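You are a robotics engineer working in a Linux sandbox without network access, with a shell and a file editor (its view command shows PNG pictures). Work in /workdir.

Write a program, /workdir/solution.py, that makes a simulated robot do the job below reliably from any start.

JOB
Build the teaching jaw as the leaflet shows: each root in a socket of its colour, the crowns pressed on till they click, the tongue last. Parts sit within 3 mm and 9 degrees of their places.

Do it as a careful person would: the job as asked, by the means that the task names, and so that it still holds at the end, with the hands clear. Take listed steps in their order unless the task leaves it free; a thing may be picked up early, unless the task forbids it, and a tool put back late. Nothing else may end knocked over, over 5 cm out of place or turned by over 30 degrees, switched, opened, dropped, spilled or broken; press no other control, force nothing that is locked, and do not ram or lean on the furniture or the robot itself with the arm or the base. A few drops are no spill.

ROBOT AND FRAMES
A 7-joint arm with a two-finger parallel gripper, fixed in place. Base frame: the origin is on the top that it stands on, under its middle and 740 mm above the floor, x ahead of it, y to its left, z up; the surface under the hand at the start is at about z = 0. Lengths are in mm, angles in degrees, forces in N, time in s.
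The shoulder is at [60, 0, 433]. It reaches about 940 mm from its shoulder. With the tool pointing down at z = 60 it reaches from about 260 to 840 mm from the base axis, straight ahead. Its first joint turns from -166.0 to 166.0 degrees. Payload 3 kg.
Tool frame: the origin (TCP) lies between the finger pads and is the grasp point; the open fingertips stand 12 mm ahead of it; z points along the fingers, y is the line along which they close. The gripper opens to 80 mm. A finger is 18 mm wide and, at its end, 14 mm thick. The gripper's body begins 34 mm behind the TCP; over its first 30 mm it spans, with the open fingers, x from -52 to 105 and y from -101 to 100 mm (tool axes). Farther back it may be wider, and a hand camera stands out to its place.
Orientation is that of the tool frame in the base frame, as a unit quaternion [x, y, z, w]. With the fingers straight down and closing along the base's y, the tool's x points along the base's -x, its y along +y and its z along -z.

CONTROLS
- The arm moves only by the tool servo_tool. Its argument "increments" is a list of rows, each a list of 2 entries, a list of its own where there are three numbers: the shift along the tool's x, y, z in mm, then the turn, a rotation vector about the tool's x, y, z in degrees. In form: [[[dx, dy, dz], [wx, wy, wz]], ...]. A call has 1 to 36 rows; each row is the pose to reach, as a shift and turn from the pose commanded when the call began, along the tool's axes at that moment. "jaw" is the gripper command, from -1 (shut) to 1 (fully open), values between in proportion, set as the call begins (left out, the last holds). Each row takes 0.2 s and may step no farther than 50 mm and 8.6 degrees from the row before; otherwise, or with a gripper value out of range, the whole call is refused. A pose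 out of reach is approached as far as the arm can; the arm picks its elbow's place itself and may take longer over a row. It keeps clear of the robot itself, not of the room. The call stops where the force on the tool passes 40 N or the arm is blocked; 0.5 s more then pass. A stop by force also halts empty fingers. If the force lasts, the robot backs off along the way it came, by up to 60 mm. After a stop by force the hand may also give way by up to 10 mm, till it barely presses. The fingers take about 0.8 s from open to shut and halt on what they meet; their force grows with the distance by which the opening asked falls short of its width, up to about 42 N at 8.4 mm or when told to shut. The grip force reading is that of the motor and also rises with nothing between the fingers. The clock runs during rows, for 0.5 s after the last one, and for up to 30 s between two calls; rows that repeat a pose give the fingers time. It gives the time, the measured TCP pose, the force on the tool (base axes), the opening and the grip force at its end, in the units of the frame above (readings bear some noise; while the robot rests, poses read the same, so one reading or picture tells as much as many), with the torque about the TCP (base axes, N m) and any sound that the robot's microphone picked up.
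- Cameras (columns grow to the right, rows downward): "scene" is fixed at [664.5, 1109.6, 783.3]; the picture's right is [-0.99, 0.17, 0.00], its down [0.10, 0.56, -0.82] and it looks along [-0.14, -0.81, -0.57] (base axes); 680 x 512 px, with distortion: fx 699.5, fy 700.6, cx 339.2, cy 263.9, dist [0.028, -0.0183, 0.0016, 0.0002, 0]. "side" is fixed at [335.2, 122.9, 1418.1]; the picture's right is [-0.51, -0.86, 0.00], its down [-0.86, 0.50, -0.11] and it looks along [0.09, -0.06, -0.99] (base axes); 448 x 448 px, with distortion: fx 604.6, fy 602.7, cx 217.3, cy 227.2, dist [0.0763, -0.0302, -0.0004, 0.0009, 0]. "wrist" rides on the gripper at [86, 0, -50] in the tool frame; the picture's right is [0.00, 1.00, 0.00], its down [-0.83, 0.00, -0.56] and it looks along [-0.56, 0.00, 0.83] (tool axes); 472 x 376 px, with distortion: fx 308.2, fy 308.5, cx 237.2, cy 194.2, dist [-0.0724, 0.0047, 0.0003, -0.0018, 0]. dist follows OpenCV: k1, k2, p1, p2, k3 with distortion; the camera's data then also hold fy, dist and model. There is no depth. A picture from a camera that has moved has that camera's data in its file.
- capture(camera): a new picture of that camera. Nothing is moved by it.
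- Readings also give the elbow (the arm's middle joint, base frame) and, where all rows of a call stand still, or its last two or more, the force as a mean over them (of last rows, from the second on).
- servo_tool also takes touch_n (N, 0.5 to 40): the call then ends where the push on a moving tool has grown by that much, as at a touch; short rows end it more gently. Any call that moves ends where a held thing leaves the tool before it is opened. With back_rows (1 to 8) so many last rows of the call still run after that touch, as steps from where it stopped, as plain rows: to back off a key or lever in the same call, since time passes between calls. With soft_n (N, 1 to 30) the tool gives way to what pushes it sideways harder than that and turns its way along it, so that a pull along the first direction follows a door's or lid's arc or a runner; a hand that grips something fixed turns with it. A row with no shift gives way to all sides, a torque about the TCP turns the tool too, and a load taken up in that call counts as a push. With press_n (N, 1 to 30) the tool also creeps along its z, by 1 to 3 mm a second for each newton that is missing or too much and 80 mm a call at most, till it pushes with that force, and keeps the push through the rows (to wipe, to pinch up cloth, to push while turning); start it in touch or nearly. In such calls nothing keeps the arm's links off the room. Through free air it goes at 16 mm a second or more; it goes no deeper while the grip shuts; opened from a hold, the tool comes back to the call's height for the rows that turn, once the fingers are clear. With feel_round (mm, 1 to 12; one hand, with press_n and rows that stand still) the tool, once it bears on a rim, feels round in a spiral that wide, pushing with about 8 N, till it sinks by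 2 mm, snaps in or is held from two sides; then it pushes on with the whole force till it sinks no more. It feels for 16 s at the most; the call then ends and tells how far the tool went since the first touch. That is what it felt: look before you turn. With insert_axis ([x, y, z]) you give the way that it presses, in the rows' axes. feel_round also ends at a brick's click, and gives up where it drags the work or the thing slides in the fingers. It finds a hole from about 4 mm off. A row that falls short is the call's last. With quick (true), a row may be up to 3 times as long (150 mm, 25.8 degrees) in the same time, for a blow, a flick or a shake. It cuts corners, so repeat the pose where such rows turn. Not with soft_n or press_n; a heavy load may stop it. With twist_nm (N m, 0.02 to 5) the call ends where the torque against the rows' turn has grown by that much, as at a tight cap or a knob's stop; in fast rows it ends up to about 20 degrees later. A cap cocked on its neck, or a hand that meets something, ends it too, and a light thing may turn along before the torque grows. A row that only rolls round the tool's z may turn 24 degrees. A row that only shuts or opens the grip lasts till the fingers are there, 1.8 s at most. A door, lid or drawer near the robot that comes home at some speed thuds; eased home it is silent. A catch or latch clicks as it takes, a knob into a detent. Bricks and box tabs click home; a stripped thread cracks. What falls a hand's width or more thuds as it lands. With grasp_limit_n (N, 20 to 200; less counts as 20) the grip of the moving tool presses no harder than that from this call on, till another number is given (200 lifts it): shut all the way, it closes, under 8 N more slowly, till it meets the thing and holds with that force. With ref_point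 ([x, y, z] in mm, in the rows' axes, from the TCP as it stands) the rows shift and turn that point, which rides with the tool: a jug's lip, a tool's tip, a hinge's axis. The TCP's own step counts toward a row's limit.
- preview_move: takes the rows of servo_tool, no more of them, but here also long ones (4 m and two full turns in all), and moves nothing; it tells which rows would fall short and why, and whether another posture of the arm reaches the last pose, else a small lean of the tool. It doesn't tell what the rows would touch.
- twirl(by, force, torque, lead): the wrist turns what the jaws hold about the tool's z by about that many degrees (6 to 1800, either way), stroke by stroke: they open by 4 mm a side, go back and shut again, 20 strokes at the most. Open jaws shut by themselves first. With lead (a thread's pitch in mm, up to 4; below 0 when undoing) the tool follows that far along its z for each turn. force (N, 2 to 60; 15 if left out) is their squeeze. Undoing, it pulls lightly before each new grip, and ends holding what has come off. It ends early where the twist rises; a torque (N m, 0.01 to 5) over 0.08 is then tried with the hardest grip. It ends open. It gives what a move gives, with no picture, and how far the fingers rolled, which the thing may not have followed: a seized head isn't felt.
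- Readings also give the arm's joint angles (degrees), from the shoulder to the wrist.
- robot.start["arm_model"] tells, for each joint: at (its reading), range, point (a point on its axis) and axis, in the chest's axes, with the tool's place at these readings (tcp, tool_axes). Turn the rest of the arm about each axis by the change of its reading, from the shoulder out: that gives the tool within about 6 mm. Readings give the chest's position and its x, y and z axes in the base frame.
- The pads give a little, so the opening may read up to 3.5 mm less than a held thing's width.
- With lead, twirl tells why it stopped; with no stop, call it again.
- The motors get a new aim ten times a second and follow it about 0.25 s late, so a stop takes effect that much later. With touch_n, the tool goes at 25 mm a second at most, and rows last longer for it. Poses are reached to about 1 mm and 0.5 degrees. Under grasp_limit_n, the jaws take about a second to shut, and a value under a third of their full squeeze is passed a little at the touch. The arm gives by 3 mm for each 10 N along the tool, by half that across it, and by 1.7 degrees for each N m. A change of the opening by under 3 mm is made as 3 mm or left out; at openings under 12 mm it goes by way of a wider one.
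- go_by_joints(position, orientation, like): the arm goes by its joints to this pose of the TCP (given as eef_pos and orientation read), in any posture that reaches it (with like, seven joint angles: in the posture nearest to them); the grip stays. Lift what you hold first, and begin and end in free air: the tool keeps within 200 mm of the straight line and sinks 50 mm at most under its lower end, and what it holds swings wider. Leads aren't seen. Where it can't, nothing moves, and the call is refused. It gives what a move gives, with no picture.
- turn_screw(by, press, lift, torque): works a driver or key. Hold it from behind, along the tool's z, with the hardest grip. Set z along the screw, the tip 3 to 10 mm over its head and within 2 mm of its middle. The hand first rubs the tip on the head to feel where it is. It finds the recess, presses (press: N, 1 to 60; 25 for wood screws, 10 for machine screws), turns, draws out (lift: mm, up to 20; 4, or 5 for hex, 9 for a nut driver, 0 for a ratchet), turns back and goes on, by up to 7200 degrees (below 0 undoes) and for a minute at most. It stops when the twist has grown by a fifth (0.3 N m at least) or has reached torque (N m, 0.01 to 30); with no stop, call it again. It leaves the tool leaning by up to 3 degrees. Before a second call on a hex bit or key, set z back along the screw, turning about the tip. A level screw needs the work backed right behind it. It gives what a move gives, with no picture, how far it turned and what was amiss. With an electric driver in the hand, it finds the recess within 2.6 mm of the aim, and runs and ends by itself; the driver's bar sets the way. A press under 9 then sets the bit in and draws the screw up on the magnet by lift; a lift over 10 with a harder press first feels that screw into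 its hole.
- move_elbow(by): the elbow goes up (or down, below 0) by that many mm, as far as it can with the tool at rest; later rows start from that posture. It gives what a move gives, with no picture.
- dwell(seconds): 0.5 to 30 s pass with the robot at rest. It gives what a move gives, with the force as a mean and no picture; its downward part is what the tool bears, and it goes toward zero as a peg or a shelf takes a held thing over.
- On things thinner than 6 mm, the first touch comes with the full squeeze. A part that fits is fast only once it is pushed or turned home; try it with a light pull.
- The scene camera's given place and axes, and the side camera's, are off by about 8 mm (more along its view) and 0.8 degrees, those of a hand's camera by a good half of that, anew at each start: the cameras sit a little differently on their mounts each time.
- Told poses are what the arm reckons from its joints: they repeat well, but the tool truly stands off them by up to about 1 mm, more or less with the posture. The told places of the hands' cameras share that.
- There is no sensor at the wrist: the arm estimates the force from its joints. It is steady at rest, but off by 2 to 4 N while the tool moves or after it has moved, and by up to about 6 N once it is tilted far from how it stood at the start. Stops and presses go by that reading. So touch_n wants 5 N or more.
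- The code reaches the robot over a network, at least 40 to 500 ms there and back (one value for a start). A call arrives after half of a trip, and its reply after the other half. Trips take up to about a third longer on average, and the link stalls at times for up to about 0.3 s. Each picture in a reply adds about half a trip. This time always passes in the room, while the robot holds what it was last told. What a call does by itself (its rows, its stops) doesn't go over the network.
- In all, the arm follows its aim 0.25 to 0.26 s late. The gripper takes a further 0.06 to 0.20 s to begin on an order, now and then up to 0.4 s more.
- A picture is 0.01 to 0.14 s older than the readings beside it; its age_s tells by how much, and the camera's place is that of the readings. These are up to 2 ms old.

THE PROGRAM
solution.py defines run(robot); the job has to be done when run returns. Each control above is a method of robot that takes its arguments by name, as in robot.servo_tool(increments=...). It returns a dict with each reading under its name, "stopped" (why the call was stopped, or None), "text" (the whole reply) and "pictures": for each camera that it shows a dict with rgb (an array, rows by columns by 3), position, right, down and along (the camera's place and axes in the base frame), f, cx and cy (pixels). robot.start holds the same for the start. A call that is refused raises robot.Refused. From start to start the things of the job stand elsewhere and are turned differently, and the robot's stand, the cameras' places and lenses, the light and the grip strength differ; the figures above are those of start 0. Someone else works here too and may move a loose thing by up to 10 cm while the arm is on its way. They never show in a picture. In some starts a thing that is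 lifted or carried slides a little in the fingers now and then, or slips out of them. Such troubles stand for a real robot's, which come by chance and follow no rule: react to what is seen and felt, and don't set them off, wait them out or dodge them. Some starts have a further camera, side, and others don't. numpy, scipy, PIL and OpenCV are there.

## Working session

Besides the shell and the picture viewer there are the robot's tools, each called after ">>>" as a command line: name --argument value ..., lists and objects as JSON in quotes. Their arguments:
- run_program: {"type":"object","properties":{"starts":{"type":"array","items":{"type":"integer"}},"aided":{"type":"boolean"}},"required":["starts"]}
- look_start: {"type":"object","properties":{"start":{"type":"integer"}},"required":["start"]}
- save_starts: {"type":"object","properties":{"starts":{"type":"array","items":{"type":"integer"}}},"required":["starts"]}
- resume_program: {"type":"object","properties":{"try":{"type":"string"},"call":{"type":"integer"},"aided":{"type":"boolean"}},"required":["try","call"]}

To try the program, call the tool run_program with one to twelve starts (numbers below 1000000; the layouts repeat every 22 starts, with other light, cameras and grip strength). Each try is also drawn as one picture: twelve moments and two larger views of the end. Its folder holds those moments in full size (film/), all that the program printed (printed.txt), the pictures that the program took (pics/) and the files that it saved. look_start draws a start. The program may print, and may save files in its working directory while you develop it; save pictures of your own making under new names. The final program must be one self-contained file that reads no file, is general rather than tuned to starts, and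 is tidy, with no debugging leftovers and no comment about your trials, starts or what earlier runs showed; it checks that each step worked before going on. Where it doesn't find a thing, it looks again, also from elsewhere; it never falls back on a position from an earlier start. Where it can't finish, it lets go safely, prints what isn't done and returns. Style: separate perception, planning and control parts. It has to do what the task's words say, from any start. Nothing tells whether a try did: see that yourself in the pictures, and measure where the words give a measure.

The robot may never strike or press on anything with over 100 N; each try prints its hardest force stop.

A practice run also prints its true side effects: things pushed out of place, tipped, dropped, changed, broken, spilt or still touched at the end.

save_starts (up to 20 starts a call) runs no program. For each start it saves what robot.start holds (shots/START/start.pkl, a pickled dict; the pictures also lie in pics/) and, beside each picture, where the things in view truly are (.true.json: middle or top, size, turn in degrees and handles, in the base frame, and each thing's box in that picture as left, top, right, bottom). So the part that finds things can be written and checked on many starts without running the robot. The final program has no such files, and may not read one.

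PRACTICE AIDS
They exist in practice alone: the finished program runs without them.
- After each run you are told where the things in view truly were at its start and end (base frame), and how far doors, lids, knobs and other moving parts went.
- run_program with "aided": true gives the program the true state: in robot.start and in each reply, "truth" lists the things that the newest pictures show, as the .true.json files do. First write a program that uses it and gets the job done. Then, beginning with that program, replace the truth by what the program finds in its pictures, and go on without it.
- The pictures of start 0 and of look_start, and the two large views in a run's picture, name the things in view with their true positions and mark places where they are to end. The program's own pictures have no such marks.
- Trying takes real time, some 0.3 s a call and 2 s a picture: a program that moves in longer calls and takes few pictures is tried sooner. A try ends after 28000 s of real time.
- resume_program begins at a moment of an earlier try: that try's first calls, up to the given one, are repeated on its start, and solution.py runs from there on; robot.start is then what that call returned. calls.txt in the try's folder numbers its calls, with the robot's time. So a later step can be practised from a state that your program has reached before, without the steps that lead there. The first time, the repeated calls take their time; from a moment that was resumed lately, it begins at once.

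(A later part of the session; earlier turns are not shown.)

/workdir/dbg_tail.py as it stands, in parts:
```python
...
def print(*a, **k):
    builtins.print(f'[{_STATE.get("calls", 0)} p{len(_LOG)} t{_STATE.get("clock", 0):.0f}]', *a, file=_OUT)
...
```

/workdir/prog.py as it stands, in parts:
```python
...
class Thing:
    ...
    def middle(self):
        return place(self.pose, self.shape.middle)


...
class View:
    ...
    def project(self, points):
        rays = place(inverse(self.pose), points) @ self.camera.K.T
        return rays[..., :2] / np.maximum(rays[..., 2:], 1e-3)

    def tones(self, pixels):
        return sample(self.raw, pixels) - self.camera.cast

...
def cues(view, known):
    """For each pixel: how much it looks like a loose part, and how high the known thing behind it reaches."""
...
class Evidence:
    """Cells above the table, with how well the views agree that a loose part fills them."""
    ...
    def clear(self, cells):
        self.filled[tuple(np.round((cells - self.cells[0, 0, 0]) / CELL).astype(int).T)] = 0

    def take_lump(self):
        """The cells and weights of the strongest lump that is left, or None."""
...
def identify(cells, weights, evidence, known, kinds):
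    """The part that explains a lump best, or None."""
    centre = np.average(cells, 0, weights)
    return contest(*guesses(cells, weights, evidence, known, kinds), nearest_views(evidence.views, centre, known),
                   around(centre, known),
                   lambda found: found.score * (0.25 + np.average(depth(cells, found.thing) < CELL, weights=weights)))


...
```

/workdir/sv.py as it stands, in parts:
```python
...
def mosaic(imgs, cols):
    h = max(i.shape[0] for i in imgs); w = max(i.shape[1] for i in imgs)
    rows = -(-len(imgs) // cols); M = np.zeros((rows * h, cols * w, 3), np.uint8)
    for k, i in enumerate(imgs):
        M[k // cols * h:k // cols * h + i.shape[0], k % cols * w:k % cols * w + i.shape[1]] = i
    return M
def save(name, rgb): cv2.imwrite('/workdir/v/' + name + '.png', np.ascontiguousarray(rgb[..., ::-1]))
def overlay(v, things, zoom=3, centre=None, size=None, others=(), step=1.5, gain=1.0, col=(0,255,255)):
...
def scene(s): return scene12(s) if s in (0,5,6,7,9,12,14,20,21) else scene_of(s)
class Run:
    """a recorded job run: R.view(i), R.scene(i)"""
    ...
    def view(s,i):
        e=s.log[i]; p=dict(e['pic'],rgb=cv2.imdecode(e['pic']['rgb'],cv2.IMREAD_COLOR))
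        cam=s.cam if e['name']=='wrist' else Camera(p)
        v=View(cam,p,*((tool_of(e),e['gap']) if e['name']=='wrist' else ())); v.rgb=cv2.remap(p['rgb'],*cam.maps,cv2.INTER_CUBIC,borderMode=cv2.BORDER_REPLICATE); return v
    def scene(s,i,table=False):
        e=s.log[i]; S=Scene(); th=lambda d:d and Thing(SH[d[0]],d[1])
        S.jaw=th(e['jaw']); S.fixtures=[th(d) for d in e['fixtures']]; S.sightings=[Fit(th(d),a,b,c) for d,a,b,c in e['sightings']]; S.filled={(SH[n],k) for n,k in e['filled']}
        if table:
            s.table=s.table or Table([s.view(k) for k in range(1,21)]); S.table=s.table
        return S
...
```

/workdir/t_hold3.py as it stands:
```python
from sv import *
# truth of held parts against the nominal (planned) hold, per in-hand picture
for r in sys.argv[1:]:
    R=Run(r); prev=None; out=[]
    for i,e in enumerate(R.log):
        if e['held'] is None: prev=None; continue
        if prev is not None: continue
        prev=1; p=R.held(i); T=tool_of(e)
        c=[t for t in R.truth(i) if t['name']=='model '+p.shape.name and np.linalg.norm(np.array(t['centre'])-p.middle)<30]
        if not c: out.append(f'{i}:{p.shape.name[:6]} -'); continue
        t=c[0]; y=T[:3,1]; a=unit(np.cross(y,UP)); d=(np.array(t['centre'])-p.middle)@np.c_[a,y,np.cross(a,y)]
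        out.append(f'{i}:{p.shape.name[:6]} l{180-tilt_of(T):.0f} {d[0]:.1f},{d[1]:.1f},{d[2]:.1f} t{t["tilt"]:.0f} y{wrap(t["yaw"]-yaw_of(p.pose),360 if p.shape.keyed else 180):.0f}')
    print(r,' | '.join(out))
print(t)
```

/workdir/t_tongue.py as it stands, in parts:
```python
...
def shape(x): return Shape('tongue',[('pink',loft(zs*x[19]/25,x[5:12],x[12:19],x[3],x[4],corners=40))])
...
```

```bash
cd /workdir && awk -F'[][ ]' '$2>=505 && $2<=592' runs/014_start0/out.txt | cut -c1-200 | uniq | head -50; OMP_NUM_THREADS=1 python3 t_hold3.py 014_start0 014_start5 014_start9 014_start12 014_start19 014_start20 | cut -c1-1300
```

```text
[508 p160 t1032]    find jaw True [0.  0.1] 0.43
[508 p160 t1032]    seating premolar stump 0 0.24 0.25 n351 proud 19.4 [ 2.5  0.7 -0.3]
[508 p160 t1032] NOT HOME premolar stump 0
[508 p160 t1032]    seating wisdom tooth 0 0.63 0.63 n393 proud 0.3 [-0.2 -0.3 -0.1]
[508 p160 t1032]    seating wisdom tooth 1 0.56 0.54 n408 proud 0.3 [ 0.3 -0.3  0.5]
[508 p160 t1032]    seating molar 0 0.58 0.69 n506 proud 0.4 [-0.5 -0.1 -0.2]
[508 p160 t1032]    seating molar 1 0.47 0.50 n423 proud 0.1 [ 0.9 -1.6  1.5]
[508 p160 t1032]    seating premolar 0 0.63 0.51 n377 proud -0.0 [-0.1 -0.6  0.6]
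[508 p160 t1032]    seating premolar 1 0.61 0.55 n331 proud -0.1 [-0.5 -0.4 -0.1]
[508 p160 t1032]    seating premolar 2 0.40 0.65 n293 proud -0.1 [0.3 0.1 0.6]
[508 p160 t1032]    seating canine 0 0.65 0.52 n285 proud 0.4 [ 0.  -0.2 -0.3]
[508 p160 t1032]    seating canine 1 0.59 0.57 n241 proud 0.5 [0.4 0.9 0. ]
[508 p160 t1032]    seating incisor 0 0.65 0.54 n249 proud 0.1 [ 0.5 -0.   0.8]
[508 p160 t1032]    seating incisor 1 0.68 0.55 n251 proud 0.2 [0.6 0.1 0.5]
[508 p160 t1032]    seating incisor 2 0.69 0.59 n239 proud 0.2 [ 1.   0.1 -0.8]
[508 p160 t1032]    seating incisor 3 0.64 0.49 n223 proud 0.3 [ 0.5  0.6 -0.4]
[516 p164 t1050]    unmoved jaw 0.47 n626 [0.9 0. ]
[516 p164 t1050]    unmoved tray 0.40 n234 [1.1 0.1]
[516 p164 t1050]    search premolar stump [351.  34.  18.] 4 0
[516 p164 t1050]    seating premolar stump 0 0.29 0.21 n140 proud 0.8 [ 0.  -0.6 -0.2]
[524 p168 t1064]    unmoved jaw 0.44 n779 [0.9 0.1]
[524 p168 t1064]    unmoved tray 0.36 n106 [3.8 1. ]
[524 p168 t1064]    unmoved tray 0.67 n47 [3.7 0.7]
[524 p168 t1064]    search premolar stump [425.  58.  20.] 4 0
[532 p172 t1083]    unmoved jaw 0.39 n430 [1. 0.]
[532 p172 t1083]    unmoved tray 0.62 n477 [1.2 0. ]
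[532 p172 t1083]    search premolar stump [313. -56.  20.] 4 0
[540 p176 t1105]    unmoved jaw 0.45 n438 [1.  0.1]
[540 p176 t1105]    unmoved tray 0.23 n127 [4.  0.4]
[540 p176 t1105]    unmoved tray 0.64 n25 [3.7 1. ]
[540 p176 t1105]    search premolar stump [311. 170.  20.] 4 0
[548 p180 t1122]    unmoved jaw 0.42 n95 [6.1 0.6]
014_start0 61:inciso l20 -0.7,-0.3,0.0 t0 y3 | 67:inciso l30 -0.6,0.2,0.6 t0 y0 | 73:inciso l10 0.5,-0.9,-0.6 t1 y-4 | 79:inciso l0 -0.7,0.9,0.2 t0 y-1 | 85:canine l0 1.9,0.6,1.0 t0 y3 | 99:canine l0 -0.7,-0.2,-0.3 t0 y-0 | 105:premol l0 -0.5,-0.7,0.7 t0 y0 | 111:premol l0 0.5,0.8,1.5 t0 y-1 | 117:premol l0 -0.2,-0.7,0.0 t0 y0 | 123:molar l0 0.1,-0.5,1.3 t4 y-1 | 129:molar l0 0.6,-0.7,-0.2 t0 y0 | 135:wisdom l0 0.1,-0.3,0.1 t1 y-0 | 141:wisdom - | 147:premol l40 0.2,-0.2,-0.2 t0 y2 | 328:molar  l0 0.9,0.4,-0.0 t1 y-0 | 334:implan l0 -0.9,-1.0,-0.3 t0 y-0
014_start5 31:inciso l50 0.0,-0.3,-0.5 t1 y-0 | 37:inciso l0 0.2,0.4,0.7 t1 y1 | 46:inciso l0 0.0,0.1,0.4 t0 y-1 | 107:inciso l25 -0.4,0.2,-0.6 t1 y-2 | 113:canine l0 -0.6,0.0,0.5 t0 y0 | 119:canine l0 0.4,0.1,-0.1 t0 y0 | 133:premol l35 0.0,0.3,-0.1 t1 y-1 | 139:premol l0 -0.0,0.5,0.0 t0 y-1 | 145:premol l0 0.3,-0.0,1.3 t0 y1 | 151:molar l10 -0.1,-0.4,-0.2 t1 y0 | 157:molar l0 -1.0,-0.1,0.3 t0 y-1 | 163:wisdom - | 169:wisdom l0 -0.5,-0.1,0.5 t0 y0 | 175:premol l0 -0.1,-0.3,-0.1 t0 y-0 | 181:implan l35 0.0,-0.2,0.4 t0 y-2 | 186:implan l0 -0.2,-0.8,0.0 t0 y-1 | 192:molar  l30 -0.1,-0.2,0.7 t1 y0 | 204:steel  - | 210:gold c - | 216:white  - | 228:tongue - | 233:tongue - | 242:tongue -
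014_start9 161:inciso l10 0.6,-0.3,-0.3 t0 y-1 | 167:inciso l0 -0.1,0.3,-0.1 t0 y1 | 173:inciso l30 -0.1,-0.4,1.1 t1 y0 | 179:inciso l0 0.1,-0.3,-0.5 t0 y-2 | 185:canine l20 -0.5,-1.1,1.3 t0 y-1 | 191:canine l0 0.1,0.0,0.5 t0 y0 | 197:premol l0 -0.2,-0.7,0.7 t0 y-0 | 229:premol l25 -0.4,-0.1,0.7 t0 y-1 | 238:premol l22 0.5,4.2,-0.5 t19 y-4 | 244:premol l0 0.4,-0.6,0.8 t0 y-0 | 250:molar l0 1.2,0.0,-0.5 t0 y-1 | 256:molar l0 0.3,0.0,0.1 t0 y1 | 262:wisdom - | 268:wisdom l0 0.1,-0.5,-0.3 t0 y0 | 274:implan l0 0.6,1.2,0.5 t1 y0 | 280:premol l0 1.2,0.0,0.0 t1 y-0 | 286:molar  l20 0.3,0.5,-0.1 t0 y-1 | 298:steel  - | 305:gold c - | 311:white  - | 316:white  - | 328:tongue - | 337:tongue -
014_start12 31:inciso l0 -0.4,0.5,-0.8 t1 y-2 | 37:inciso l0 -0.1,-0.5,-0.1 t1 y2 | 43:inciso l10 -1.0,-0.5,0.3 t0 y-2 | 49:inciso l0 -0.2,-0.7,0.2 t0 y1 | 101:canine l10 -1.7,-0.5,1.2 t91 y-1 | 106:canine l30 1.7,0.4,-3.0 t3 y-3 | 112:canine l30 0.2,0.5,-0.2 t0 y-1 | 118:premol l0 -0.5,-0.7,0.5 t0 y-0 | 124:premol l0 -1.2,0.2,1.1 t1 y-0 | 129:premol l10 -0.6,-0.6,0.3 t0 y1 | 134:premol l0 1.0,0.4,1.5 t0 y-1 | 140:molar l0 0.0,-1.1,1.2 t0 y-1 | 146:molar l0 -0.6,-0.2,0.5 t1 y-1 | 152:wisdom - | 164:wisdom l0 -0.6,0.6,1.5 t4 y-0 | 354:molar  l0 -0.2,0.3,-0.2 t1 y0 | 360:implan l0 -0.1,-0.0,0.2 t0 y-0 | 433:premol l0 0.6,-0.5,0.6 t0 y1 | 445:steel  - | 451:white  - | 465:gold c - | 487:tongue - | 492:tongue - | 509:tongue - | 521:tongue -
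014_start19 31:inciso l0 1.0,-0.2,0.2 t0 y1 | 37:inciso l0 -0.5,0.2,0.3 t1 y2 | 42:inciso l10 -0.5,-0.6,-0.2 t0 y0 | 48:inciso l0 -0.5,0.2,0.4 t0 y-4 | 54:canine l0 -0.1,0.4,0.7 t0 y0 | 60:canine l0 0.6,-0.1,0.4 t0 y0 | 66:premol l10 -0.7,-0.1,1.3 t1 y2 | 72:premol l0 -1.3,-0.3,1.0 t0 y-2 | 78:premol l0 0.8,-0.2,0.2 t1 y0 | 141:molar l0 0.1,-0.1,0.8 t0 y1 | 147:molar l31 0.4,-0.3,0.2 t0 y1 | 152:molar l0 -1.2,-0.1,-0.1 t0 y-0 | 158:wisdom l0 -1.4,0.2,0.8 t0 y-0 | 164:wisdom - | 170:implan l0 0.2,0.7,0.3 t0 y-1 | 176:premol l40 -1.0,0.3,0.7 t0 y-1 | 181:premol l0 0.5,-0.8,-0.0 t1 y-0 | 198:molar  l30 1.2,-0.7,0.3 t90 y26 | 203:molar  l30 -0.3,0.5,-0.9 t1 y-0 | 215:gold c - | 221:white  - | 227:steel  - | 232:steel  - | 244:tongue - | 253:tongue -
014_start20 31:inciso l20 0.4,1.0,0.6 t0 y-2 | 37:inciso l25 0.6,-0.4,0.4 t1 y-2 | 43:inciso l0 0.3,-0.2,0.3 t0 y-1 | 49:inciso l0 -1.9,1.0,0.4 t0 y-1 | 59:canine l0 -0.7,-0.4,2.2 t2 y-1 | 69:canine l10 -0.0,0.2,0.3 t90 y-1 | 74:canine l45 0.3,-0.6,0.8 t90 y1 | 80:canine l0 -1.0,-0.5,-0.1 t0 y-1 | 90:premol l0 -0.5,-0.4,0.7 t0 y-1 | 96:premol l0 0.0,1.2,0.6 t1 y-1 | 102:premol l25 0.2,-0.9,0.1 t0 y1 | 107:premol l0 -1.0,0.3,0.4 t0 y-0 | 113:molar l25 -1.5,0.0,-0.3 t1 y-1 | 119:molar l0 1.4,0.1,0.6 t0 y-0 | 125:wisdom - | 131:wisdom l30 -1.9,0.7,0.3 t1 y-0 | 137:implan l0 -0.2,0.1,0.1 t0 y-1 | 143:premol l0 -0.2,-1.1,0.1 t0 y1 | 149:molar  l0 0.4,-0.8,-0.0 t1 y-0 | 161:white  - | 167:steel  - | 172:steel  - | 178:gold c - | 190:tongue - | 195:tongue - | 204:tongue -
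{'name': 'model molar stump', 'centre': [465.0, 215.0, 107.0], 'size': [28.0, 26.0, 39.0], 'yaw': 154.0, 'tilt': 1, 'foot_top_z': [87.0, 126.0]}
```

```bash
cd /workdir && awk -F'[][ ]' '$2>=430 && $2<=500' runs/014_start0/out.txt | cut -c1-200 | uniq | head -50; echo; awk -F'[][ ]' '$2>=815 && $2<=850' runs/014_start9/out.txt | cut -c1-200 | uniq | head -30; grep -n "JAM" runs/014_start*/out.txt | head -20
```

```text
[432 p137 t891]    seating wisdom tooth 0 0.76 0.70 n103 proud -0.3 [ 0.9 -0.6  0.2]
[441 p140 t906] wisdom tooth [768.8  58.8  22.1] yaw -27 tilt 0 lean0 askew0 roll0 w27.7 tcp[-0.  0. 39.] tools 0->0 cost2.9 seat1 z18
[443 p141 t913]    hover 0.75 0.71 113 [0.3 0.5] [0.1 0.1] 0.68 0.72
[447 p141 t922]    grip 26.6 27.7
[452 p142 t932]    hold 0.40 [-0.2  0.  -1.3] [-0.1  0.5 -0.1] | 0.41 [ 0.3 -0.  -1.7] [-0.2  0.8  0.1] flip 0.00
[452 p142 t932]    jaw 0.39/0.42 n280 shift 0.2
[455 p142 t939]    short -0.8 [0.6 0.4] [0.5, -1.8, -2.1] False 
[459 p143 t944]    seating wisdom tooth 1 0.69 0.78 n98 proud -0.1 [ 0.5 -0.2  0.6]
[465 p146 t955]    unmoved jaw 0.38 n104 [2.3 3.4]
[465 p146 t955] premolar stump [234.2 134.2  19.3] yaw 179 tilt 0 lean40 askew0 roll0 w13.8 tcp[ 0.  0. 44.] tools 40->40 cost5.2 seat0 z18
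[467 p147 t964]    hover 0.74 0.54 56 [0.5 0.2] [0.2 0.3] 0.67 0.73
[471 p147 t973]    grip 13.2 13.8
[476 p148 t979]    hold 0.12 [-0.7  0.1  0.5] [-0.1  0.3  0.7] | 0.24 [-8.5  0.2 -4. ] [-0.5 16.7  1.1] flip 0.00
[476 p148 t979]    jaw 0.53/0.42 n221 shift 0.7
[476 p148 t979]    replanned lean23 askew1 roll1 w14.2 tcp[ 5.  1. 48.] tools 23->23 cost3.6 seat0 z24
[479 p149 t984]    hold 0.13 [0.  0.3 0. ] [0.3 0.4 0.2] | 0.19 [7.6 0.3 3. ] [  0.8 -14.5  -0.4] flip 0.00
[479 p149 t984]    jaw 0.52/0.42 n298 shift 0.4
[479 p149 t984]    replanned lean38 askew1 roll-0 w14.2 tcp[ 1.  0. 47.] tools 38->38 cost1.7 seat0 z18
[481 p150 t986]    hold 0.13 [-0.4  0.  -1.1] [-0.2  0.3  1. ] | 0.21 [-9.8  0.1 -3.3] [ 0.4 20.4  1. ] flip 0.00
[481 p150 t986]    jaw 0.53/0.42 n243 shift 0.7
[481 p150 t986]    replanned lean17 askew2 roll-0 w14.2 tcp[10.  0. 50.] tools 17->17 cost3.7 seat0 z24
[484 p151 t990]    hold 0.09 [ 0.1  0.4 -0.2] [ 0.1  0.1 -0.3] | 0.18 [-14.9  -0.3 -11.4] [-4.7 19.9  3.4] flip 0.00
[484 p151 t990]    jaw 0.51/0.42 n289 shift 0.3
[484 p151 t990]    replanned lean5 askew4 roll5 w14.2 tcp[16.  4. 59.] tools 5->5 cost1.6 seat0 z18
[487 p152 t996]    hold 0.05 [-0.2 -0.4 -2.3] [ 0.1 -0.   0.1] | 0.10 [-19.5   0.5 -11.5] [ 6.3 20.9 -1.5] flip 0.00
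[487 p152 t996]    jaw 0.47/0.42 n232 shift 1.1
[487 p152 t996]    replanned lean23 askew4 roll-1 w14.2 tcp[22. -2. 68.] tools 23->23 cost2.0 seat0 z18
[490 p153 t1002]    hold 0.00 [ 0.  -3.1 -1.2] [-1.4 -0.2 -3.9] | 0.07 [-21.6  -3.4 -15. ] [-3.5 24.1 -2.7] flip 0.00
[490 p153 t1002]    jaw 0.43/0.42 n208 shift 1.3
[492 p153 t1008]    short -0.4 [ 0.3 -1.3] [0.0, -4.1, 5.2] False 
[496 p154 t1013]    seating premolar stump 0 0.40 0.85 n50 proud 9.9 [ 0.1 -0.5 -0.3]

[816 p298 t1744]    hover 0.70 0.78 71 [0.4 0.3] [0.1 0.7] 0.60 0.87
[820 p298 t1752]    grip 22.8 23.6
[825 p299 t1758]    hold 0.14 [ 0.1 -0.1  3.7] [ 0.  -0.1 -0. ] | 0.16 [ 0.5 -0.1 -0.3] [-0.   1.2  0. ] flip 0.00
[825 p299 t1758]    jaw 0.46/0.43 n178 shift 0.5
[829 p299 t1764]    short 4.3 [0.4 0.1] [-0.8, -1.1, 0.6] False 
[833 p299 t1773]    short 1.9 [ 0.7 -0.1] [-1.7, -0.1, 6.5] False 
[833 p299 t1773] JAM steel crown
[835 p299 t1775]    replanned lean0 askew0 roll-0 w23.8 tcp[ 0. -0. 11.] tools 0->0 cost1.2 seat0 z45
[837 p300 t1780]    hold 0.26 [-0.  0. -2.] [0.  1.3 0. ] | 0.30 [ 0.2  0.1 -2.5] [0.1 2.7 0.1] flip 0.00
[837 p300 t1780]    jaw 0.48/0.43 n166 shift 0.9
[840 p300 t1786]    short -0.2 [ 0.7 -0.2] [-0.5, -2.9, 0.3] False 
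[844 p300 t1794]    short -0.3 [ 0.7 -0.3] [-1.4, -1.4, 3.2] False 
[848 p301 t1798]    seating steel crown 0 0.43 0.76 n86 proud 0.8 [-0.2 -1.7 -0.1]
runs/014_start12/out.txt:446:[1453 p510 t3257] JAM tongue
runs/014_start12/out.txt:454:[1463 p511 t3284] JAM tongue
runs/014_start9/out.txt:233:[833 p299 t1773] JAM steel crown
```

```bash
cd /workdir && awk '$1>=818 && $1<=848' runs/014_start9/calls2.txt | sed 's/ q\[.*//' | cut -c1-250; echo; grep -h "press_n" -A1 runs/014_start{5,19,20}/calls2.txt | sed 's/ q\[.*//; s/.insert_axis.: \[[^]]*\]//' | cut -c1-200 | head -50
```

```text
818 servo_tool [[0.2, -0.3, -0.1], [-0.1, 0.0, 0.8]] {} -> t1746.1 [468.9, 273.9, 102.9] F[-0.4, -1.7, -0.2] gap33.0 gf0.2 None None
819 servo_tool [[-0.3, 0.2, 88.2], [-0.0, 0.0, -0.1]] {'touch_n': 12} -> t1750.6 [469.7, 273.6, 14.3] F[-0.8, -1.6, 0.7] gap33.0 gf0.0 None None
820 servo_tool [[0, 0, 0], [0, 0, 0]] {'jaw': -1, 'grasp_limit_n': 36} -> t1751.9 [469.7, 273.6, 14.3] F[-0.8, -1.7, 0.7] gap22.8 gf39.0 None None
821 servo_tool [[-0.0, -0.0, -30.2], [0.0, 0.0, 0.0]] {} -> t1753.5 [469.5, 273.4, 44.3] F[0.2, -1.7, 0.4] gap22.8 gf38.8 None None
822 servo_tool [[-0.1, -0.0, -58.0], [-0.1, 0.0, -0.1]] {} -> t1755.2 [469.9, 272.9, 102.9] F[-0.5, -0.9, 0.5] gap22.8 gf38.7 None None
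823 go_by_joints [466.6 133.7 150.1] {} -> t1756.5 [466.4, 133.8, 150.5] F[0.3, -1.5, 0.8] gap22.8 gf39.2 None None
824 go_by_joints [420.3  18.1 102.5] {} -> t1758.1 [420.3, 17.9, 102.2] F[-0.8, -0.2, -1.1] gap22.8 gf39.2 None None
826 servo_tool [[-0.2, -0.2, 5.1], [0.1, 0.2, -0.3]] {} -> t1759.4 [419.9, 18.2, 97.2] F[-1.6, -1.9, 1.4] gap22.8 gf38.8 None None
827 servo_tool [[-0.3, 0.1, 43.0], [-0.0, -0.0, 0.1]] {'touch_n': 12} -> t1762.0 [420.7, 17.8, 60.5] F[-2.8, -1.2, 1.8] gap22.8 gf38.9 stopped in row 10: the force on the tool changed by as much as was asked; the commanded pose now lies on the row's 
828 servo_tool [[0.1, -0.5, 6.2], [-0.3, -0.2, 0.1]] {'touch_n': 12} -> t1763.3 [420.6, 17.9, 60.1] F[-1.1, -0.9, 0.7] gap22.8 gf38.9 stopped in row 3: the force on the tool changed by as much as was asked; the commanded pose now lies on the row's li
829 servo_tool [[0, 0, 0], [0, 0, 0]] {} -> t1764.4 [420.6, 17.9, 60.1] F[-0.8, -1.1, 0.6] gap22.8 gf38.3 None None
830 servo_tool [[0, 0, 0], [0, 0, 0]] {'press_n': 28, 'insert_axis': [0.000563852270705075, -0.002771273926231328, 0.9999960010477256]} -> t1766.8 [421.1, 17.7, 57.5] F[-7.1, -0.2, 26.8] gap22.8 gf39.1 None None
831 servo_tool [[-0.0, 0.0, -8.0], [0.0, 0.0, 0.0]] {} -> t1768.1 [420.9, 17.7, 57.8] F[-1.1, 0.0, 3.7] gap22.8 gf38.8 None None
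832 servo_tool [[0, 0, 0], [0, 0, 0]] {'press_n': 30, 'insert_axis': [0.000563852270705075, -0.002771273926231328, 0.9999960010477256]} -> t1771.6 [421.1, 17.7, 57.4] F[-7.4, -0.5, 29.5] gap22.8 gf39.1 None None
833 servo_tool [[-0.0, 0.0, -8.8], [0.0, 0.0, 0.0]] {} -> t1772.9 [420.9, 17.7, 57.7] F[-1.7, -0.1, 6.5] gap22.8 gf39.2 None None
834 servo_tool [[-0.1, 0.1, -26.6], [0.0, 0.0, 0.0]] {} -> t1774.2 [420.4, 17.7, 82.7] F[-0.4, -0.3, -0.3] gap22.8 gf39.2 None None
835 servo_tool [[0.3, -0.5, -13.8], [0.2, 0.2, 0.1]] {} -> t1775.3 [420.2, 17.9, 96.0] F[-0.8, -0.7, -0.8] gap22.8 gf39.5 None None
836 go_by_joints [420.3  18.  100. ] {} -> t1780.5 [420.4, 18.4, 100.4] F[0.3, -2.2, 0.7] gap22.8 gf38.7 None None
838 servo_tool [[0.2, 0.3, -0.8], [0.1, -2.7, 0.2]] {} -> t1781.8 [420.2, 17.4, 101.0] F[-0.8, -1.5, 0.9] gap22.8 gf38.6 None None
839 servo_tool [[1.8, -0.0, 44.2], [0.1, -0.0, 0.0]] {'touch_n': 12} -> t1784.6 [420.8, 17.7, 57.9] F[-0.4, -3.2, 0.8] gap22.8 gf39.1 stopped in row 10: the force on the tool changed by as much as was asked; the commanded pose now lies on the row's l
840 servo_tool [[0, 0, 0], [0, 0, 0]] {} -> t1785.7 [420.8, 17.7, 58.0] F[-0.5, -2.9, 0.3] gap22.8 gf38.8 None None
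841 servo_tool [[0, 0, 0], [0, 0, 0]] {'press_n': 28, 'insert_axis': [0.04380215941346498, -0.002845490657172371, 0.9990361725251178]} -> t1788.0 [421.2, 17.6, 57.4] F[-8.3, -2.1, 26.5] gap22.8 gf38.9 None None
842 servo_tool [[-0.3, 0.0, -7.9], [0.0, 0.0, 0.0]] {} -> t1789.4 [421.1, 17.6, 57.7] F[-3.2, -2.5, 6.3] gap22.8 gf38.9 None None
843 servo_tool [[0, 0, 0], [0, 0, 0]] {'press_n': 30, 'insert_axis': [0.04159259296291483, 0.001039864817573708, 0.9991341125653666]} -> t1792.9 [421.1, 17.5, 57.5] F[-7.2, -1.5, 29.9] gap22.8 gf39.1 None None
844 servo_tool [[-0.4, -0.0, -9.0], [0.0, 0.0, 0.0]] {} -> t1794.2 [420.8, 17.6, 57.9] F[-1.4, -1.4, 3.2] gap22.8 gf38.5 None None
845 servo_tool [[0, 0, 0], [0, 0, 0]] {'jaw': -0.20499999999999996} -> t1795.8 [420.8, 17.4, 56.8] F[0.1, -1.5, 1.3] gap32.0 gf0.0 None None
846 servo_tool [[-1.3, -0.0, -29.9], [0.0, 0.0, 0.0]] {} -> t1797.1 [419.9, 17.4, 87.0] F[0.1, -0.8, 0.7] gap32.0 gf0.0 None None
847 servo_tool [[-1.1, 0.2, -13.8], [0.0, -0.2, 0.1]] {} -> t1798.2 [420.2, 18.4, 100.4] F[-2.1, -1.1, -0.8] gap32.0 gf0.0 None None

659 servo_tool [[0, 0, 0], [0, 0, 0]] {'press_n': 28, } -> t1286.7 [409.5, 43.0, 57.4] F[-3.4, 1.3, 26.9] gap22.9 gf34.1 None snap
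660 servo_tool [[-0.1, -0.0, -8.1], [0.0, 0.0, 0.0]] {} -> t1287.9 [409.0, 43.3, 57.7] F[0.7, 0.3, 4.0] gap22.9 gf34.1 None None
--
689 servo_tool [[0, 0, 0], [0, 0, 0]] {'press_n': 28, } -> t1340.3 [534.7, 126.8, 57.8] F[-5.8, -3.7, 26.8] gap28.8 gf32.9 None snap
690 servo_tool [[-0.2, -0.0, -8.0], [0.0, 0.0, 0.0]] {} -> t1341.6 [534.1, 127.0, 58.1] F[0.4, -1.0, 6.8] gap28.8 gf32.4 None None
--
717 servo_tool [[0, 0, 0], [0, 0, 0]] {'press_n': 28, } -> t1387.2 [435.2, -6.4, 59.1] F[-7.6, -1.4, 26.7] gap29.0 gf33.9 None None
718 servo_tool [[-1.5, -0.0, -7.9], [0.0, 0.0, 0.0]] {} -> t1388.5 [435.2, -6.6, 59.4] F[-1.9, -0.7, 3.7] gap29.0 gf33.4 None None
719 servo_tool [[0, 0, 0], [0, 0, 0]] {'press_n': 30, } -> t1392.0 [435.3, -6.4, 57.1] F[-5.1, -2.5, 29.0] gap29.0 gf33.5 None None
720 servo_tool [[-1.7, -0.0, -8.5], [0.0, 0.0, 0.0]] {} -> t1393.3 [435.4, -6.5, 57.4] F[-1.9, -0.8, 7.0] gap29.0 gf34.1 None None
--
778 servo_tool [[0, 0, 0], [0, 0, 0]] {'press_n': 22, } -> t1513.8 [500.3, 49.0, 45.8] F[-6.5, -2.3, 22.7] gap48.2 gf33.9 None None
779 servo_tool [[0.0, 0.0, -6.8], [0.0, 0.0, 0.0]] {} -> t1515.1 [499.9, 49.1, 45.9] F[-0.1, 0.0, 3.7] gap48.2 gf33.5 None None
--
809 servo_tool [[0, 0, 0], [0, 0, 0]] {'press_n': 22, } -> t1562.7 [498.4, 50.5, 44.8] F[-5.5, -3.8, 20.1] gap48.4 gf34.3 None None
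810 servo_tool [[0.1, -0.1, -6.0], [0.0, 0.0, 0.0]] {} -> t1564.0 [498.3, 50.5, 44.8] F[1.4, 0.2, 3.1] gap48.4 gf34.0 None None
--
704 servo_tool [[0, 0, 0], [0, 0, 0]] {'press_n': 28, } -> t1403.9 [524.4, 183.7, 55.4] F[-3.8, -3.7, 26.9] gap28.9 gf26.8 None snap
705 servo_tool [[-0.2, -0.0, -8.1], [0.0, 0.0, 0.0]] {} -> t1405.2 [524.0, 183.7, 55.5] F[3.3, -1.7, 6.1] gap28.9 gf26.4 None None
--
784 servo_tool [[0, 0, 0], [0, 0, 0]] {'press_n': 28, } -> t1535.8 [401.8, 97.5, 57.4] F[-3.7, -2.3, 26.0] gap22.8 gf26.0 None snap
785 servo_tool [[-0.1, 0.0, -7.8], [0.0, 0.0, 0.0]] {} -> t1537.1 [401.6, 97.5, 57.7] F[1.1, -0.6, 5.6] gap22.8 gf26.1 None None
--
824 servo_tool [[0, 0, 0], [0, 0, 0]] {'press_n': 22, } -> t1613.7 [491.6, 105.1, 48.6] F[-5.8, -3.7, 21.4] gap48.6 gf25.8 None None
825 servo_tool [[-1.1, -0.0, -6.3], [0.0, 0.0, 0.0]] {} -> t1615.0 [491.6, 105.1, 48.6] F[0.0, -1.8, 2.2] gap48.3 gf25.3 None None
--
855 servo_tool [[0, 0, 0], [0, 0, 0]] {'press_n': 22, } -> t1666.2 [491.1, 105.9, 44.3] F[-5.0, -3.3, 21.6] gap48.6 gf26.1 None None
856 servo_tool [[0.0, -0.0, -6.5], [0.0, 0.0, 0.0]] {} -> t1667.5 [491.1, 105.8, 44.4] F[1.3, -2.5, 3.9] gap48.6 gf26.1 None None
--
608 servo_tool [[0, 0, 0], [0, 0, 0]] {'press_n': 28, } -> t1397.3 [378.5, 72.4, 58.0] F[-3.6, -7.5, 27.1] gap28.9 gf27.2 None snap
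609 servo_tool [[-0.0, 0.0, -8.1], [0.0, 0.0, 0.0]] {} -> t1398.7 [378.3, 72.5, 58.3] F[1.3, -6.0, 2.9] gap28.9 gf26.6 None None
--
686 servo_tool [[0, 0, 0], [0, 0, 0]] {'press_n': 28, } -> t1550.3 [466.1, 216.5, 56.3] F[-2.3, -0.5, 0.1] gap29.0 gf27.4 stopped in row 5: the force on the tool passed its limit at 41 N (the readings
687 servo_tool [[0, 0, 0], [0, 0, 0]] {} -> t1551.5 [466.2, 216.5, 56.3] F[-1.9, -0.3, -1.2] gap29.0 gf27.1 None None
--
747 servo_tool [[0, 0, 0], [0, 0, 0]] {'press_n': 22, } -> t1686.6 [435.7, 137.6, 45.8] F[-5.7, -5.1, 21.1] gap48.5 gf26.5 None None
748 servo_tool [[0.0, 0.0, -6.3], [0.0, 0.0, 0.0]] {} -> t1688.1 [435.6, 137.5, 45.8] F[-1.1, -2.8, 4.5] gap48.5 gf26.8 None None
--
778 servo_tool [[0, 0, 0], [0, 0, 0]] {'press_n': 22, } -> t1741.0 [435.1, 138.1, 44.7] F[-3.9, -4.9, 21.5] gap48.4 gf26.8 None None
779 servo_tool [[0.1, -0.0, -6.4], [0.0, 0.0, 0.0]] {} -> t1742.6 [435.2, 138.1, 44.7] F[1.6, -2.8, 4.3] gap48.4 gf26.9 None None
```

```bash
cd /workdir && for s in 5 9 12 19 20; do echo "== $s"; grep -E "snap|click" runs/014_start$s/calls2.txt | sed 's/ q\[.*//; s/.insert_axis.: \[[^]]*\]//; s/stopped in row.*\(snap\)/STOP \1/' | cut -c1-170; done; echo; awk '$1>=712 && $1<=717' runs/014_start5/calls2.txt | sed 's/ q\[.*//' | cut -c1-420; awk '$1==827' runs/014_start9/calls2.txt; awk '$1==686' runs/014_start20/calls2.txt
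```

```text
== 5
659 servo_tool [[0, 0, 0], [0, 0, 0]] {'press_n': 28, } -> t1286.7 [409.5, 43.0, 57.4] F[-3.4, 1.3, 26.9] gap22.9 gf34.1 None snap
689 servo_tool [[0, 0, 0], [0, 0, 0]] {'press_n': 28, } -> t1340.3 [534.7, 126.8, 57.8] F[-5.8, -3.7, 26.8] gap28.8 gf32.9 None snap
715 servo_tool [[7.7, 0.3, 42.5], [0.1, -0.1, -0.0]] {'touch_n': 12} -> t1383.8 [435.0, -6.6, 60.0] F[-1.1, -0.9, 0.6] gap29.0 gf33.4 STOP snap
== 9
827 servo_tool [[-0.3, 0.1, 43.0], [-0.0, -0.0, 0.1]] {'touch_n': 12} -> t1762.0 [420.7, 17.8, 60.5] F[-2.8, -1.2, 1.8] gap22.8 gf38.9 STOP snap
871 servo_tool [[0, 0, 0], [0, 0, 0]] {'press_n': 28, } -> t1841.4 [543.4, 105.3, 57.3] F[-4.4, -3.2, 27.7] gap28.6 gf38.6 None snap
923 servo_tool [[-0.3, -0.1, 42.9], [-0.1, 0.0, 0.1]] {'touch_n': 12} -> t1932.2 [450.7, -36.2, 60.3] F[-1.1, 1.2, 6.7] gap28.9 gf39.1 None snap
== 12
1200 servo_tool [[0, 0, 0], [0, 0, 0]] {'press_n': 28, } -> t2723.6 [412.4, 35.2, 57.7] F[-6.5, -0.6, 27.6] gap22.9 gf29.2 None snap
1226 servo_tool [[-0.2, 0.3, 43.3], [0.0, 0.1, -0.1]] {'touch_n': 12} -> t2773.7 [441.7, -19.3, 60.7] F[0.6, 1.5, 1.5] gap28.9 gf29.1 STOP snap
1283 servo_tool [[0, 0, 0], [0, 0, 0]] {'press_n': 28, } -> t2888.9 [545.9, 115.5, 57.1] F[0.3, 0.6, 2.5] gap28.9 gf29.1 STOP snap
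== 19
704 servo_tool [[0, 0, 0], [0, 0, 0]] {'press_n': 28, } -> t1403.9 [524.4, 183.7, 55.4] F[-3.8, -3.7, 26.9] gap28.9 gf26.8 None snap
731 servo_tool [[0.1, 0.6, 42.8], [0.1, -0.0, -0.0]] {'touch_n': 12} -> t1447.9 [432.1, 42.2, 61.7] F[0.2, -1.1, 4.9] gap28.9 gf25.8 None snap
784 servo_tool [[0, 0, 0], [0, 0, 0]] {'press_n': 28, } -> t1535.8 [401.8, 97.5, 57.4] F[-3.7, -2.3, 26.0] gap22.8 gf26.0 None snap
== 20
608 servo_tool [[0, 0, 0], [0, 0, 0]] {'press_n': 28, } -> t1397.3 [378.5, 72.4, 58.0] F[-3.6, -7.5, 27.1] gap28.9 gf27.2 None snap
659 servo_tool [[-0.2, 0.8, 2.9], [-0.3, -0.1, -0.2]] {'touch_n': 12} -> t1502.0 [346.3, 125.8, 59.3] F[0.1, -0.9, 12.9] gap23.0 gf26.8 None snap
686 servo_tool [[0, 0, 0], [0, 0, 0]] {'press_n': 28, } -> t1550.3 [466.1, 216.5, 56.3] F[-2.3, -0.5, 0.1] gap29.0 gf27.4 STOP snap

712 go_by_joints [435.2  -5.9 102.5] {} -> t1379.7 [435.0, -5.6, 102.4] F[0.7, -0.3, -1.6] gap29.0 gf34.1 None None
714 servo_tool [[0.0, -0.5, 1.6], [0.4, -0.3, 0.1]] {} -> t1381.0 [434.7, -6.4, 101.3] F[-0.2, -0.1, -0.4] gap29.0 gf33.6 None None
715 servo_tool [[7.7, 0.3, 42.5], [0.1, -0.1, -0.0]] {'touch_n': 12} -> t1383.8 [435.0, -6.6, 60.0] F[-1.1, -0.9, 0.6] gap29.0 gf33.4 stopped in row 10: the force on the tool changed by as much as was asked; the commanded pose now lies on the row's line, as far along as the tool got snap
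716 servo_tool [[0.8, 0.0, 2.1], [-0.1, 0.1, -0.1]] {'touch_n': 12} -> t1384.9 [435.0, -6.6, 59.9] F[-2.3, -0.8, 5.3] gap29.0 gf33.3 None None
717 servo_tool [[0, 0, 0], [0, 0, 0]] {'press_n': 28, 'insert_axis': [0.18484822141417534, 0.008623385863043051, 0.9827292466678059]} -> t1387.2 [435.2, -6.4, 59.1] F[-7.6, -1.4, 26.7] gap29.0 gf33.9 None None
827 servo_tool [[-0.3, 0.1, 43.0], [-0.0, -0.0, 0.1]] {'touch_n': 12} -> t1762.0 [420.7, 17.8, 60.5] F[-2.8, -1.2, 1.8] gap22.8 gf38.9 stopped in row 10: the force on the tool changed by as much as was asked; the commanded pose now lies on the row's line, as far along as the tool got snap q[2.4, 31.6, 0.5, 154.9, 0.9, -6.1, 68.9]
686 servo_tool [[0, 0, 0], [0, 0, 0]] {'press_n': 28, 'insert_axis': [0.02383045453681729, -0.003476358064880683, 0.999709970126923]} -> t1550.3 [466.1, 216.5, 56.3] F[-2.3, -0.5, 0.1] gap29.0 gf27.4 stopped in row 5: the force on the tool passed its limit at 41 N (the readings are from after the stop); the commanded pose is now the measured one snap q[25.5, 36.5, 1.8, 137.7, -1.0, 6.8, -125.9]
```

```bash
cd /workdir; grep -E "survey|search|premolar stump|SETBACK" runs/014_start12/out.txt | cut -c1-150 | head -60; for s in 5 19 20; do grep -B2 "press_n.: 28" runs/014_start$s/calls2.txt | sed 's/ q\[.*//; s/.insert_axis.: \[[^]]*\]//; s/stopped in row.*got/STOP/' | cut -c1-170 | head -12; done
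```

```text
[54 p27 t105] survey [('canine', 1), ('premolar stump', 1)] ['leaflet', 'tray', 'tray', 'glove box', 'jar'] 0.35
[155 p55 t358]    search canine [626. 223.   8.] 4 1
[163 p59 t385]    search canine [311. -47.   8.] 4 1
[224 p89 t505] survey [('premolar stump', 1)] ['leaflet', 'tray', 'tray', 'glove box', 'jar'] 0.40
[224 p89 t505]    search canine [487.  58.  20.] 4 2
[240 p93 t573] SETBACK the canine slipped out of the fingers
[252 p97 t592]    search canine [821. 208.   0.] 4 2
[538 p170 t1247]    search premolar stump [626. 223.   8.] 4 0
[546 p174 t1266]    search premolar stump [311. -46.   8.] 4 0
[554 p178 t1287]    search premolar stump [487.  58.  20.] 4 1
[612 p207 t1402] survey [('premolar stump', 1)] ['leaflet', 'tray', 'tray', 'glove box', 'jar'] 0.41
[612 p207 t1402] SETBACK the premolar stump isn't where it was
[621 p211 t1446]    search premolar stump [349. -43.  23.] 4 0
[636 p214 t1469]    search premolar stump [374. -55.  20.] 3 0
[644 p218 t1482]    search premolar stump [260.  58.  20.] 4 0
[652 p222 t1503]    search premolar stump [ 261. -168.   20.] 4 0
[660 p226 t1520]    search premolar stump [487.  59.  20.] 4 0
[671 p230 t1548]    search premolar stump [ 487. -168.   20.] 4 0
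[679 p234 t1566]    search premolar stump [147. -55.  20.] 4 0
[687 p238 t1586]    search premolar stump [311. -46.   8.] 4 0
[695 p242 t1605]    search premolar stump [626. 223.   8.] 4 0
[703 p246 t1626]    search premolar stump [373. 172.  20.] 4 0
[714 p250 t1647]    search premolar stump [ 374. -281.   20.] 4 0
[725 p254 t1675]    search premolar stump [600. -54.  20.] 4 0
[733 p258 t1692]    search premolar stump [147. 171.  20.] 4 0
[741 p262 t1709]    search premolar stump [ 148. -281.   20.] 4 0
[750 p266 t1732]    search premolar stump [600. 172.  20.] 4 0
[763 p268 t1750]    search premolar stump [34. 58. 20.] 2 0
[771 p272 t1762]    search premolar stump [  34. -168.   20.] 4 0
[780 p276 t1786]    search premolar stump [260. 285.  20.] 4 0
[791 p280 t1808]    search premolar stump [ 600. -281.   20.] 4 0
[801 p284 t1832]    search premolar stump [486. 285.  20.] 4 0
[812 p288 t1856]    search premolar stump [ 261. -394.   20.] 4 0
[820 p292 t1871]    search premolar stump [ 487. -394.   20.] 4 0
[830 p296 t1895]    search premolar stump [713.  59.  20.] 4 0
[837 p299 t1907]    search premolar stump [ 713. -167.   20.] 3 0
[846 p303 t1922]    search premolar stump [-79. -55.  20.] 4 0
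[856 p307 t1949]    search premolar stump [373. 398.  20.] 4 0
[865 p311 t1969]    search premolar stump [ 374. -507.   20.] 4 0
[874 p314 t1993]    search premolar stump [826. -54.  20.] 3 0
[885 p318 t2013]    search premolar stump [713. 285.  20.] 4 0
[893 p322 t2035]    search premolar stump [600. 398.  20.] 4 0
[901 p326 t2053]    search premolar stump [826. 172.  20.] 4 0
[909 p330 t2073]    search premolar stump [486. 511.  20.] 4 0
[917 p334 t2088]    search premolar stump [939.  59.  20.] 4 0
[925 p338 t2103]    search premolar stump [826. 398.  20.] 4 0
[933 p342 t2126]    search premolar stump [713. 511.  20.] 4 0
[941 p346 t2141]    search premolar stump [939. 285.  20.] 4 0
[949 p350 t2163]    search premolar stump [599. 624.  20.] 4 0
[1060 p394 t2391] survey [('premolar stump', 1)] ['leaflet', 'tray', 'tray', 'glove box', 'jar'] 0.42
[1068 p398 t2436]    search premolar stump [311. -46.   8.] 4 0
[1076 p402 t2459]    search premolar stump [626. 224.   8.] 4 0
[1084 p406 t2476]    search premolar stump [487.  58.  20.] 4 0
[1092 p410 t2494]    search premolar stump [374. 171.  20.] 4 0
[1100 p414 t2513]    search premolar stump [600. 172.  20.] 4 0
[1114 p417 t2534]    search premolar stump [374. -55.  20.] 3 0
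[1124 p421 t2562]    search premolar stump [600. -55.  20.] 4 0
[1133 p425 t2578]    search premolar stump [487. 285.  20.] 4 0
[1141 p429 t2592]    search premolar stump [261.  58.  20.] 4 1
[1147 p432 t2610] premolar stump [348.4 -44.3  23.2] yaw -136 tilt 0 lean0 askew0 roll0 w13.8 tcp[ 0.  0. 40.] tools 0->0 cost1.9 seat0 z18
657 servo_tool [[0.7, 0.2, 43.1], [-0.1, 0.0, 0.0]] {'touch_n': 12} -> t1283.3 [409.2, 43.4, 60.3] F[-0.4, -0.1, 6.4] gap22.9 gf34.6 None None
658 servo_tool [[-0.0, 0.4, 2.1], [-0.4, -0.1, 0.0]] {'touch_n': 12} -> t1284.4 [409.4, 43.3, 60.1] F[-0.4, -0.2, 11.2] gap22.9 gf34.7 None None
659 servo_tool [[0, 0, 0], [0, 0, 0]] {'press_n': 28, } -> t1286.7 [409.5, 43.0, 57.4] F[-3.4, 1.3, 26.9] gap22.9 gf34.1 None snap
--
687 servo_tool [[0.9, 0.3, 43.1], [0.2, -0.1, 0.0]] {'touch_n': 12} -> t1336.9 [534.4, 127.0, 61.6] F[-0.4, 0.4, 0.7] gap29.0 gf33.6 STOP None
688 servo_tool [[0.8, -0.6, 3.4], [-0.0, -0.0, 0.0]] {'touch_n': 12} -> t1338.0 [534.4, 127.0, 61.2] F[-0.6, 1.2, 7.9] gap29.0 gf33.4 None None
689 servo_tool [[0, 0, 0], [0, 0, 0]] {'press_n': 28, } -> t1340.3 [534.7, 126.8, 57.8] F[-5.8, -3.7, 26.8] gap28.8 gf32.9 None snap
--
715 servo_tool [[7.7, 0.3, 42.5], [0.1, -0.1, -0.0]] {'touch_n': 12} -> t1383.8 [435.0, -6.6, 60.0] F[-1.1, -0.9, 0.6] gap29.0 gf33.4 STOP snap
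716 servo_tool [[0.8, 0.0, 2.1], [-0.1, 0.1, -0.1]] {'touch_n': 12} -> t1384.9 [435.0, -6.6, 59.9] F[-2.3, -0.8, 5.3] gap29.0 gf33.3 None None
717 servo_tool [[0, 0, 0], [0, 0, 0]] {'press_n': 28, } -> t1387.2 [435.2, -6.4, 59.1] F[-7.6, -1.4, 26.7] gap29.0 gf33.9 None None
702 servo_tool [[0.9, 0.5, 43.0], [0.1, -0.1, -0.0]] {'touch_n': 12} -> t1400.6 [524.4, 183.6, 62.0] F[-1.2, -2.8, 8.9] gap28.9 gf26.1 None None
703 servo_tool [[-0.8, 0.6, 3.7], [0.1, -0.2, -0.2]] {'touch_n': 12} -> t1401.7 [524.6, 183.9, 61.5] F[0.4, -3.4, 17.4] gap28.9 gf25.7 None None
704 servo_tool [[0, 0, 0], [0, 0, 0]] {'press_n': 28, } -> t1403.9 [524.4, 183.7, 55.4] F[-3.8, -3.7, 26.9] gap28.9 gf26.8 None snap
--
782 servo_tool [[0.6, -0.2, 43.1], [0.1, 0.0, 0.1]] {'touch_n': 12} -> t1532.5 [401.6, 97.6, 62.1] F[1.1, -1.1, 3.6] gap23.1 gf26.5 STOP None
783 servo_tool [[-0.0, -0.3, 2.7], [0.1, 0.0, 0.2]] {'touch_n': 12} -> t1533.6 [401.7, 97.6, 61.8] F[-0.4, -1.6, 9.8] gap23.1 gf25.9 None None
784 servo_tool [[0, 0, 0], [0, 0, 0]] {'press_n': 28, } -> t1535.8 [401.8, 97.5, 57.4] F[-3.7, -2.3, 26.0] gap22.8 gf26.0 None snap
606 servo_tool [[0.0, 0.1, 43.0], [-0.0, -0.0, -0.1]] {'touch_n': 12} -> t1393.5 [377.3, 72.3, 62.4] F[1.0, -2.0, -0.5] gap29.1 gf27.3 STOP None
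607 servo_tool [[0.5, 0.4, 3.4], [-0.0, -0.0, -0.2]] {'touch_n': 12} -> t1394.8 [378.3, 73.1, 61.2] F[0.3, -4.0, 2.1] gap29.1 gf27.2 None None
608 servo_tool [[0, 0, 0], [0, 0, 0]] {'press_n': 28, } -> t1397.3 [378.5, 72.4, 58.0] F[-3.6, -7.5, 27.1] gap28.9 gf27.2 None snap
--
684 servo_tool [[1.1, 0.1, 43.3], [-0.1, 0.1, -0.1]] {'touch_n': 12} -> t1547.3 [465.4, 216.7, 61.8] F[-0.9, -1.6, 0.6] gap29.1 gf27.0 STOP None
685 servo_tool [[-0.2, 0.6, 3.4], [0.0, -0.1, 0.3]] {'touch_n': 12} -> t1548.6 [465.4, 216.5, 61.6] F[-1.1, -0.5, 5.6] gap29.1 gf27.6 None None
686 servo_tool [[0, 0, 0], [0, 0, 0]] {'press_n': 28, } -> t1550.3 [466.1, 216.5, 56.3] F[-2.3, -0.5, 0.1] gap29.0 gf27.4 stopped in row 5: the force on the tool passed i
```

```bash
cd /workdir && cat > t_why2.py <<'EOF'
from sv import *
R=Run(sys.argv[1]); idx=eval(sys.argv[2]); spot=np.array(eval(sys.argv[3]),float)
S=R.scene(idx[0],True); V=[R.view(i) for i in idx]; ims=[];ms=[]
for v in V:
    ims.append(overlay(v,[],3,spot,90,gain=1.2))
    c=cues(v,S.things); w=copy=type('x',(),{})(); rgb=v.rgb; v.rgb=(np.dstack([c[...,0],c[...,0],(c[...,1]>0)*0.3])*255).astype(np.uint8); ms.append(overlay(v,[],3,spot,90)); v.rgb=rgb
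    print('tones',[v.tones(v.project(spot+d)).round(2) for d in ((0,0,10),(0,0,-8),(25,0,-7))])
save('a',mosaic(ims+ms,len(V)))
E=Evidence(V,S.things,S.table,spot[:2]-40,spot[:2]+40)
print(E.filled.max(), (E.filled>0.3).sum(), [(t.shape.name,t.middle.round()) for t in S.things if np.linalg.norm(t.middle-spot)<80])
while (l:=E.take_lump()) is not None:
    f=identify(*l,E,S.things,S.wanted); print(len(l[0]),l[0].mean(0),f and (f.thing.shape.name,f.thing.middle,f.support,f.paint,f.count)); E.clear(l[0])
EOF
OMP_NUM_THREADS=1 python3 t_why2.py 014_start12 "[170,171,172,173]" "(348.4,-44.3,23)"
```

```text
tones [array([ 5.05,  0.04, -0.09], dtype=float32), array([ 4.98,  0.03, -0.1 ], dtype=float32), array([5.  , 0.01, 0.01], dtype=float32)]
tones [array([ 5.04,  0.02, -0.06], dtype=float32), array([ 3.59, -0.07,  0.04], dtype=float32), array([5.05, 0.01, 0.01], dtype=float32)]
tones [array([ 4.63,  0.09, -0.11], dtype=float32), array([ 3.28,  0.02, -0.01], dtype=float32), array([5.04, 0.02, 0.01], dtype=float32)]
tones [array([ 4.72,  0.12, -0.13], dtype=float32), array([3.24, 0.07, 0.04], dtype=float32), array([4.92, 0.02, 0.02], dtype=float32)]
0.6450116 60 [('tray', array([311., -46.,   8.]))]
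60 [348.2  -44.5   31.53] ('white crown', array([340.26, -47.54,  25.1 ]), np.float64(0.1410325961468489), np.float32(0.6786291), 371)
```

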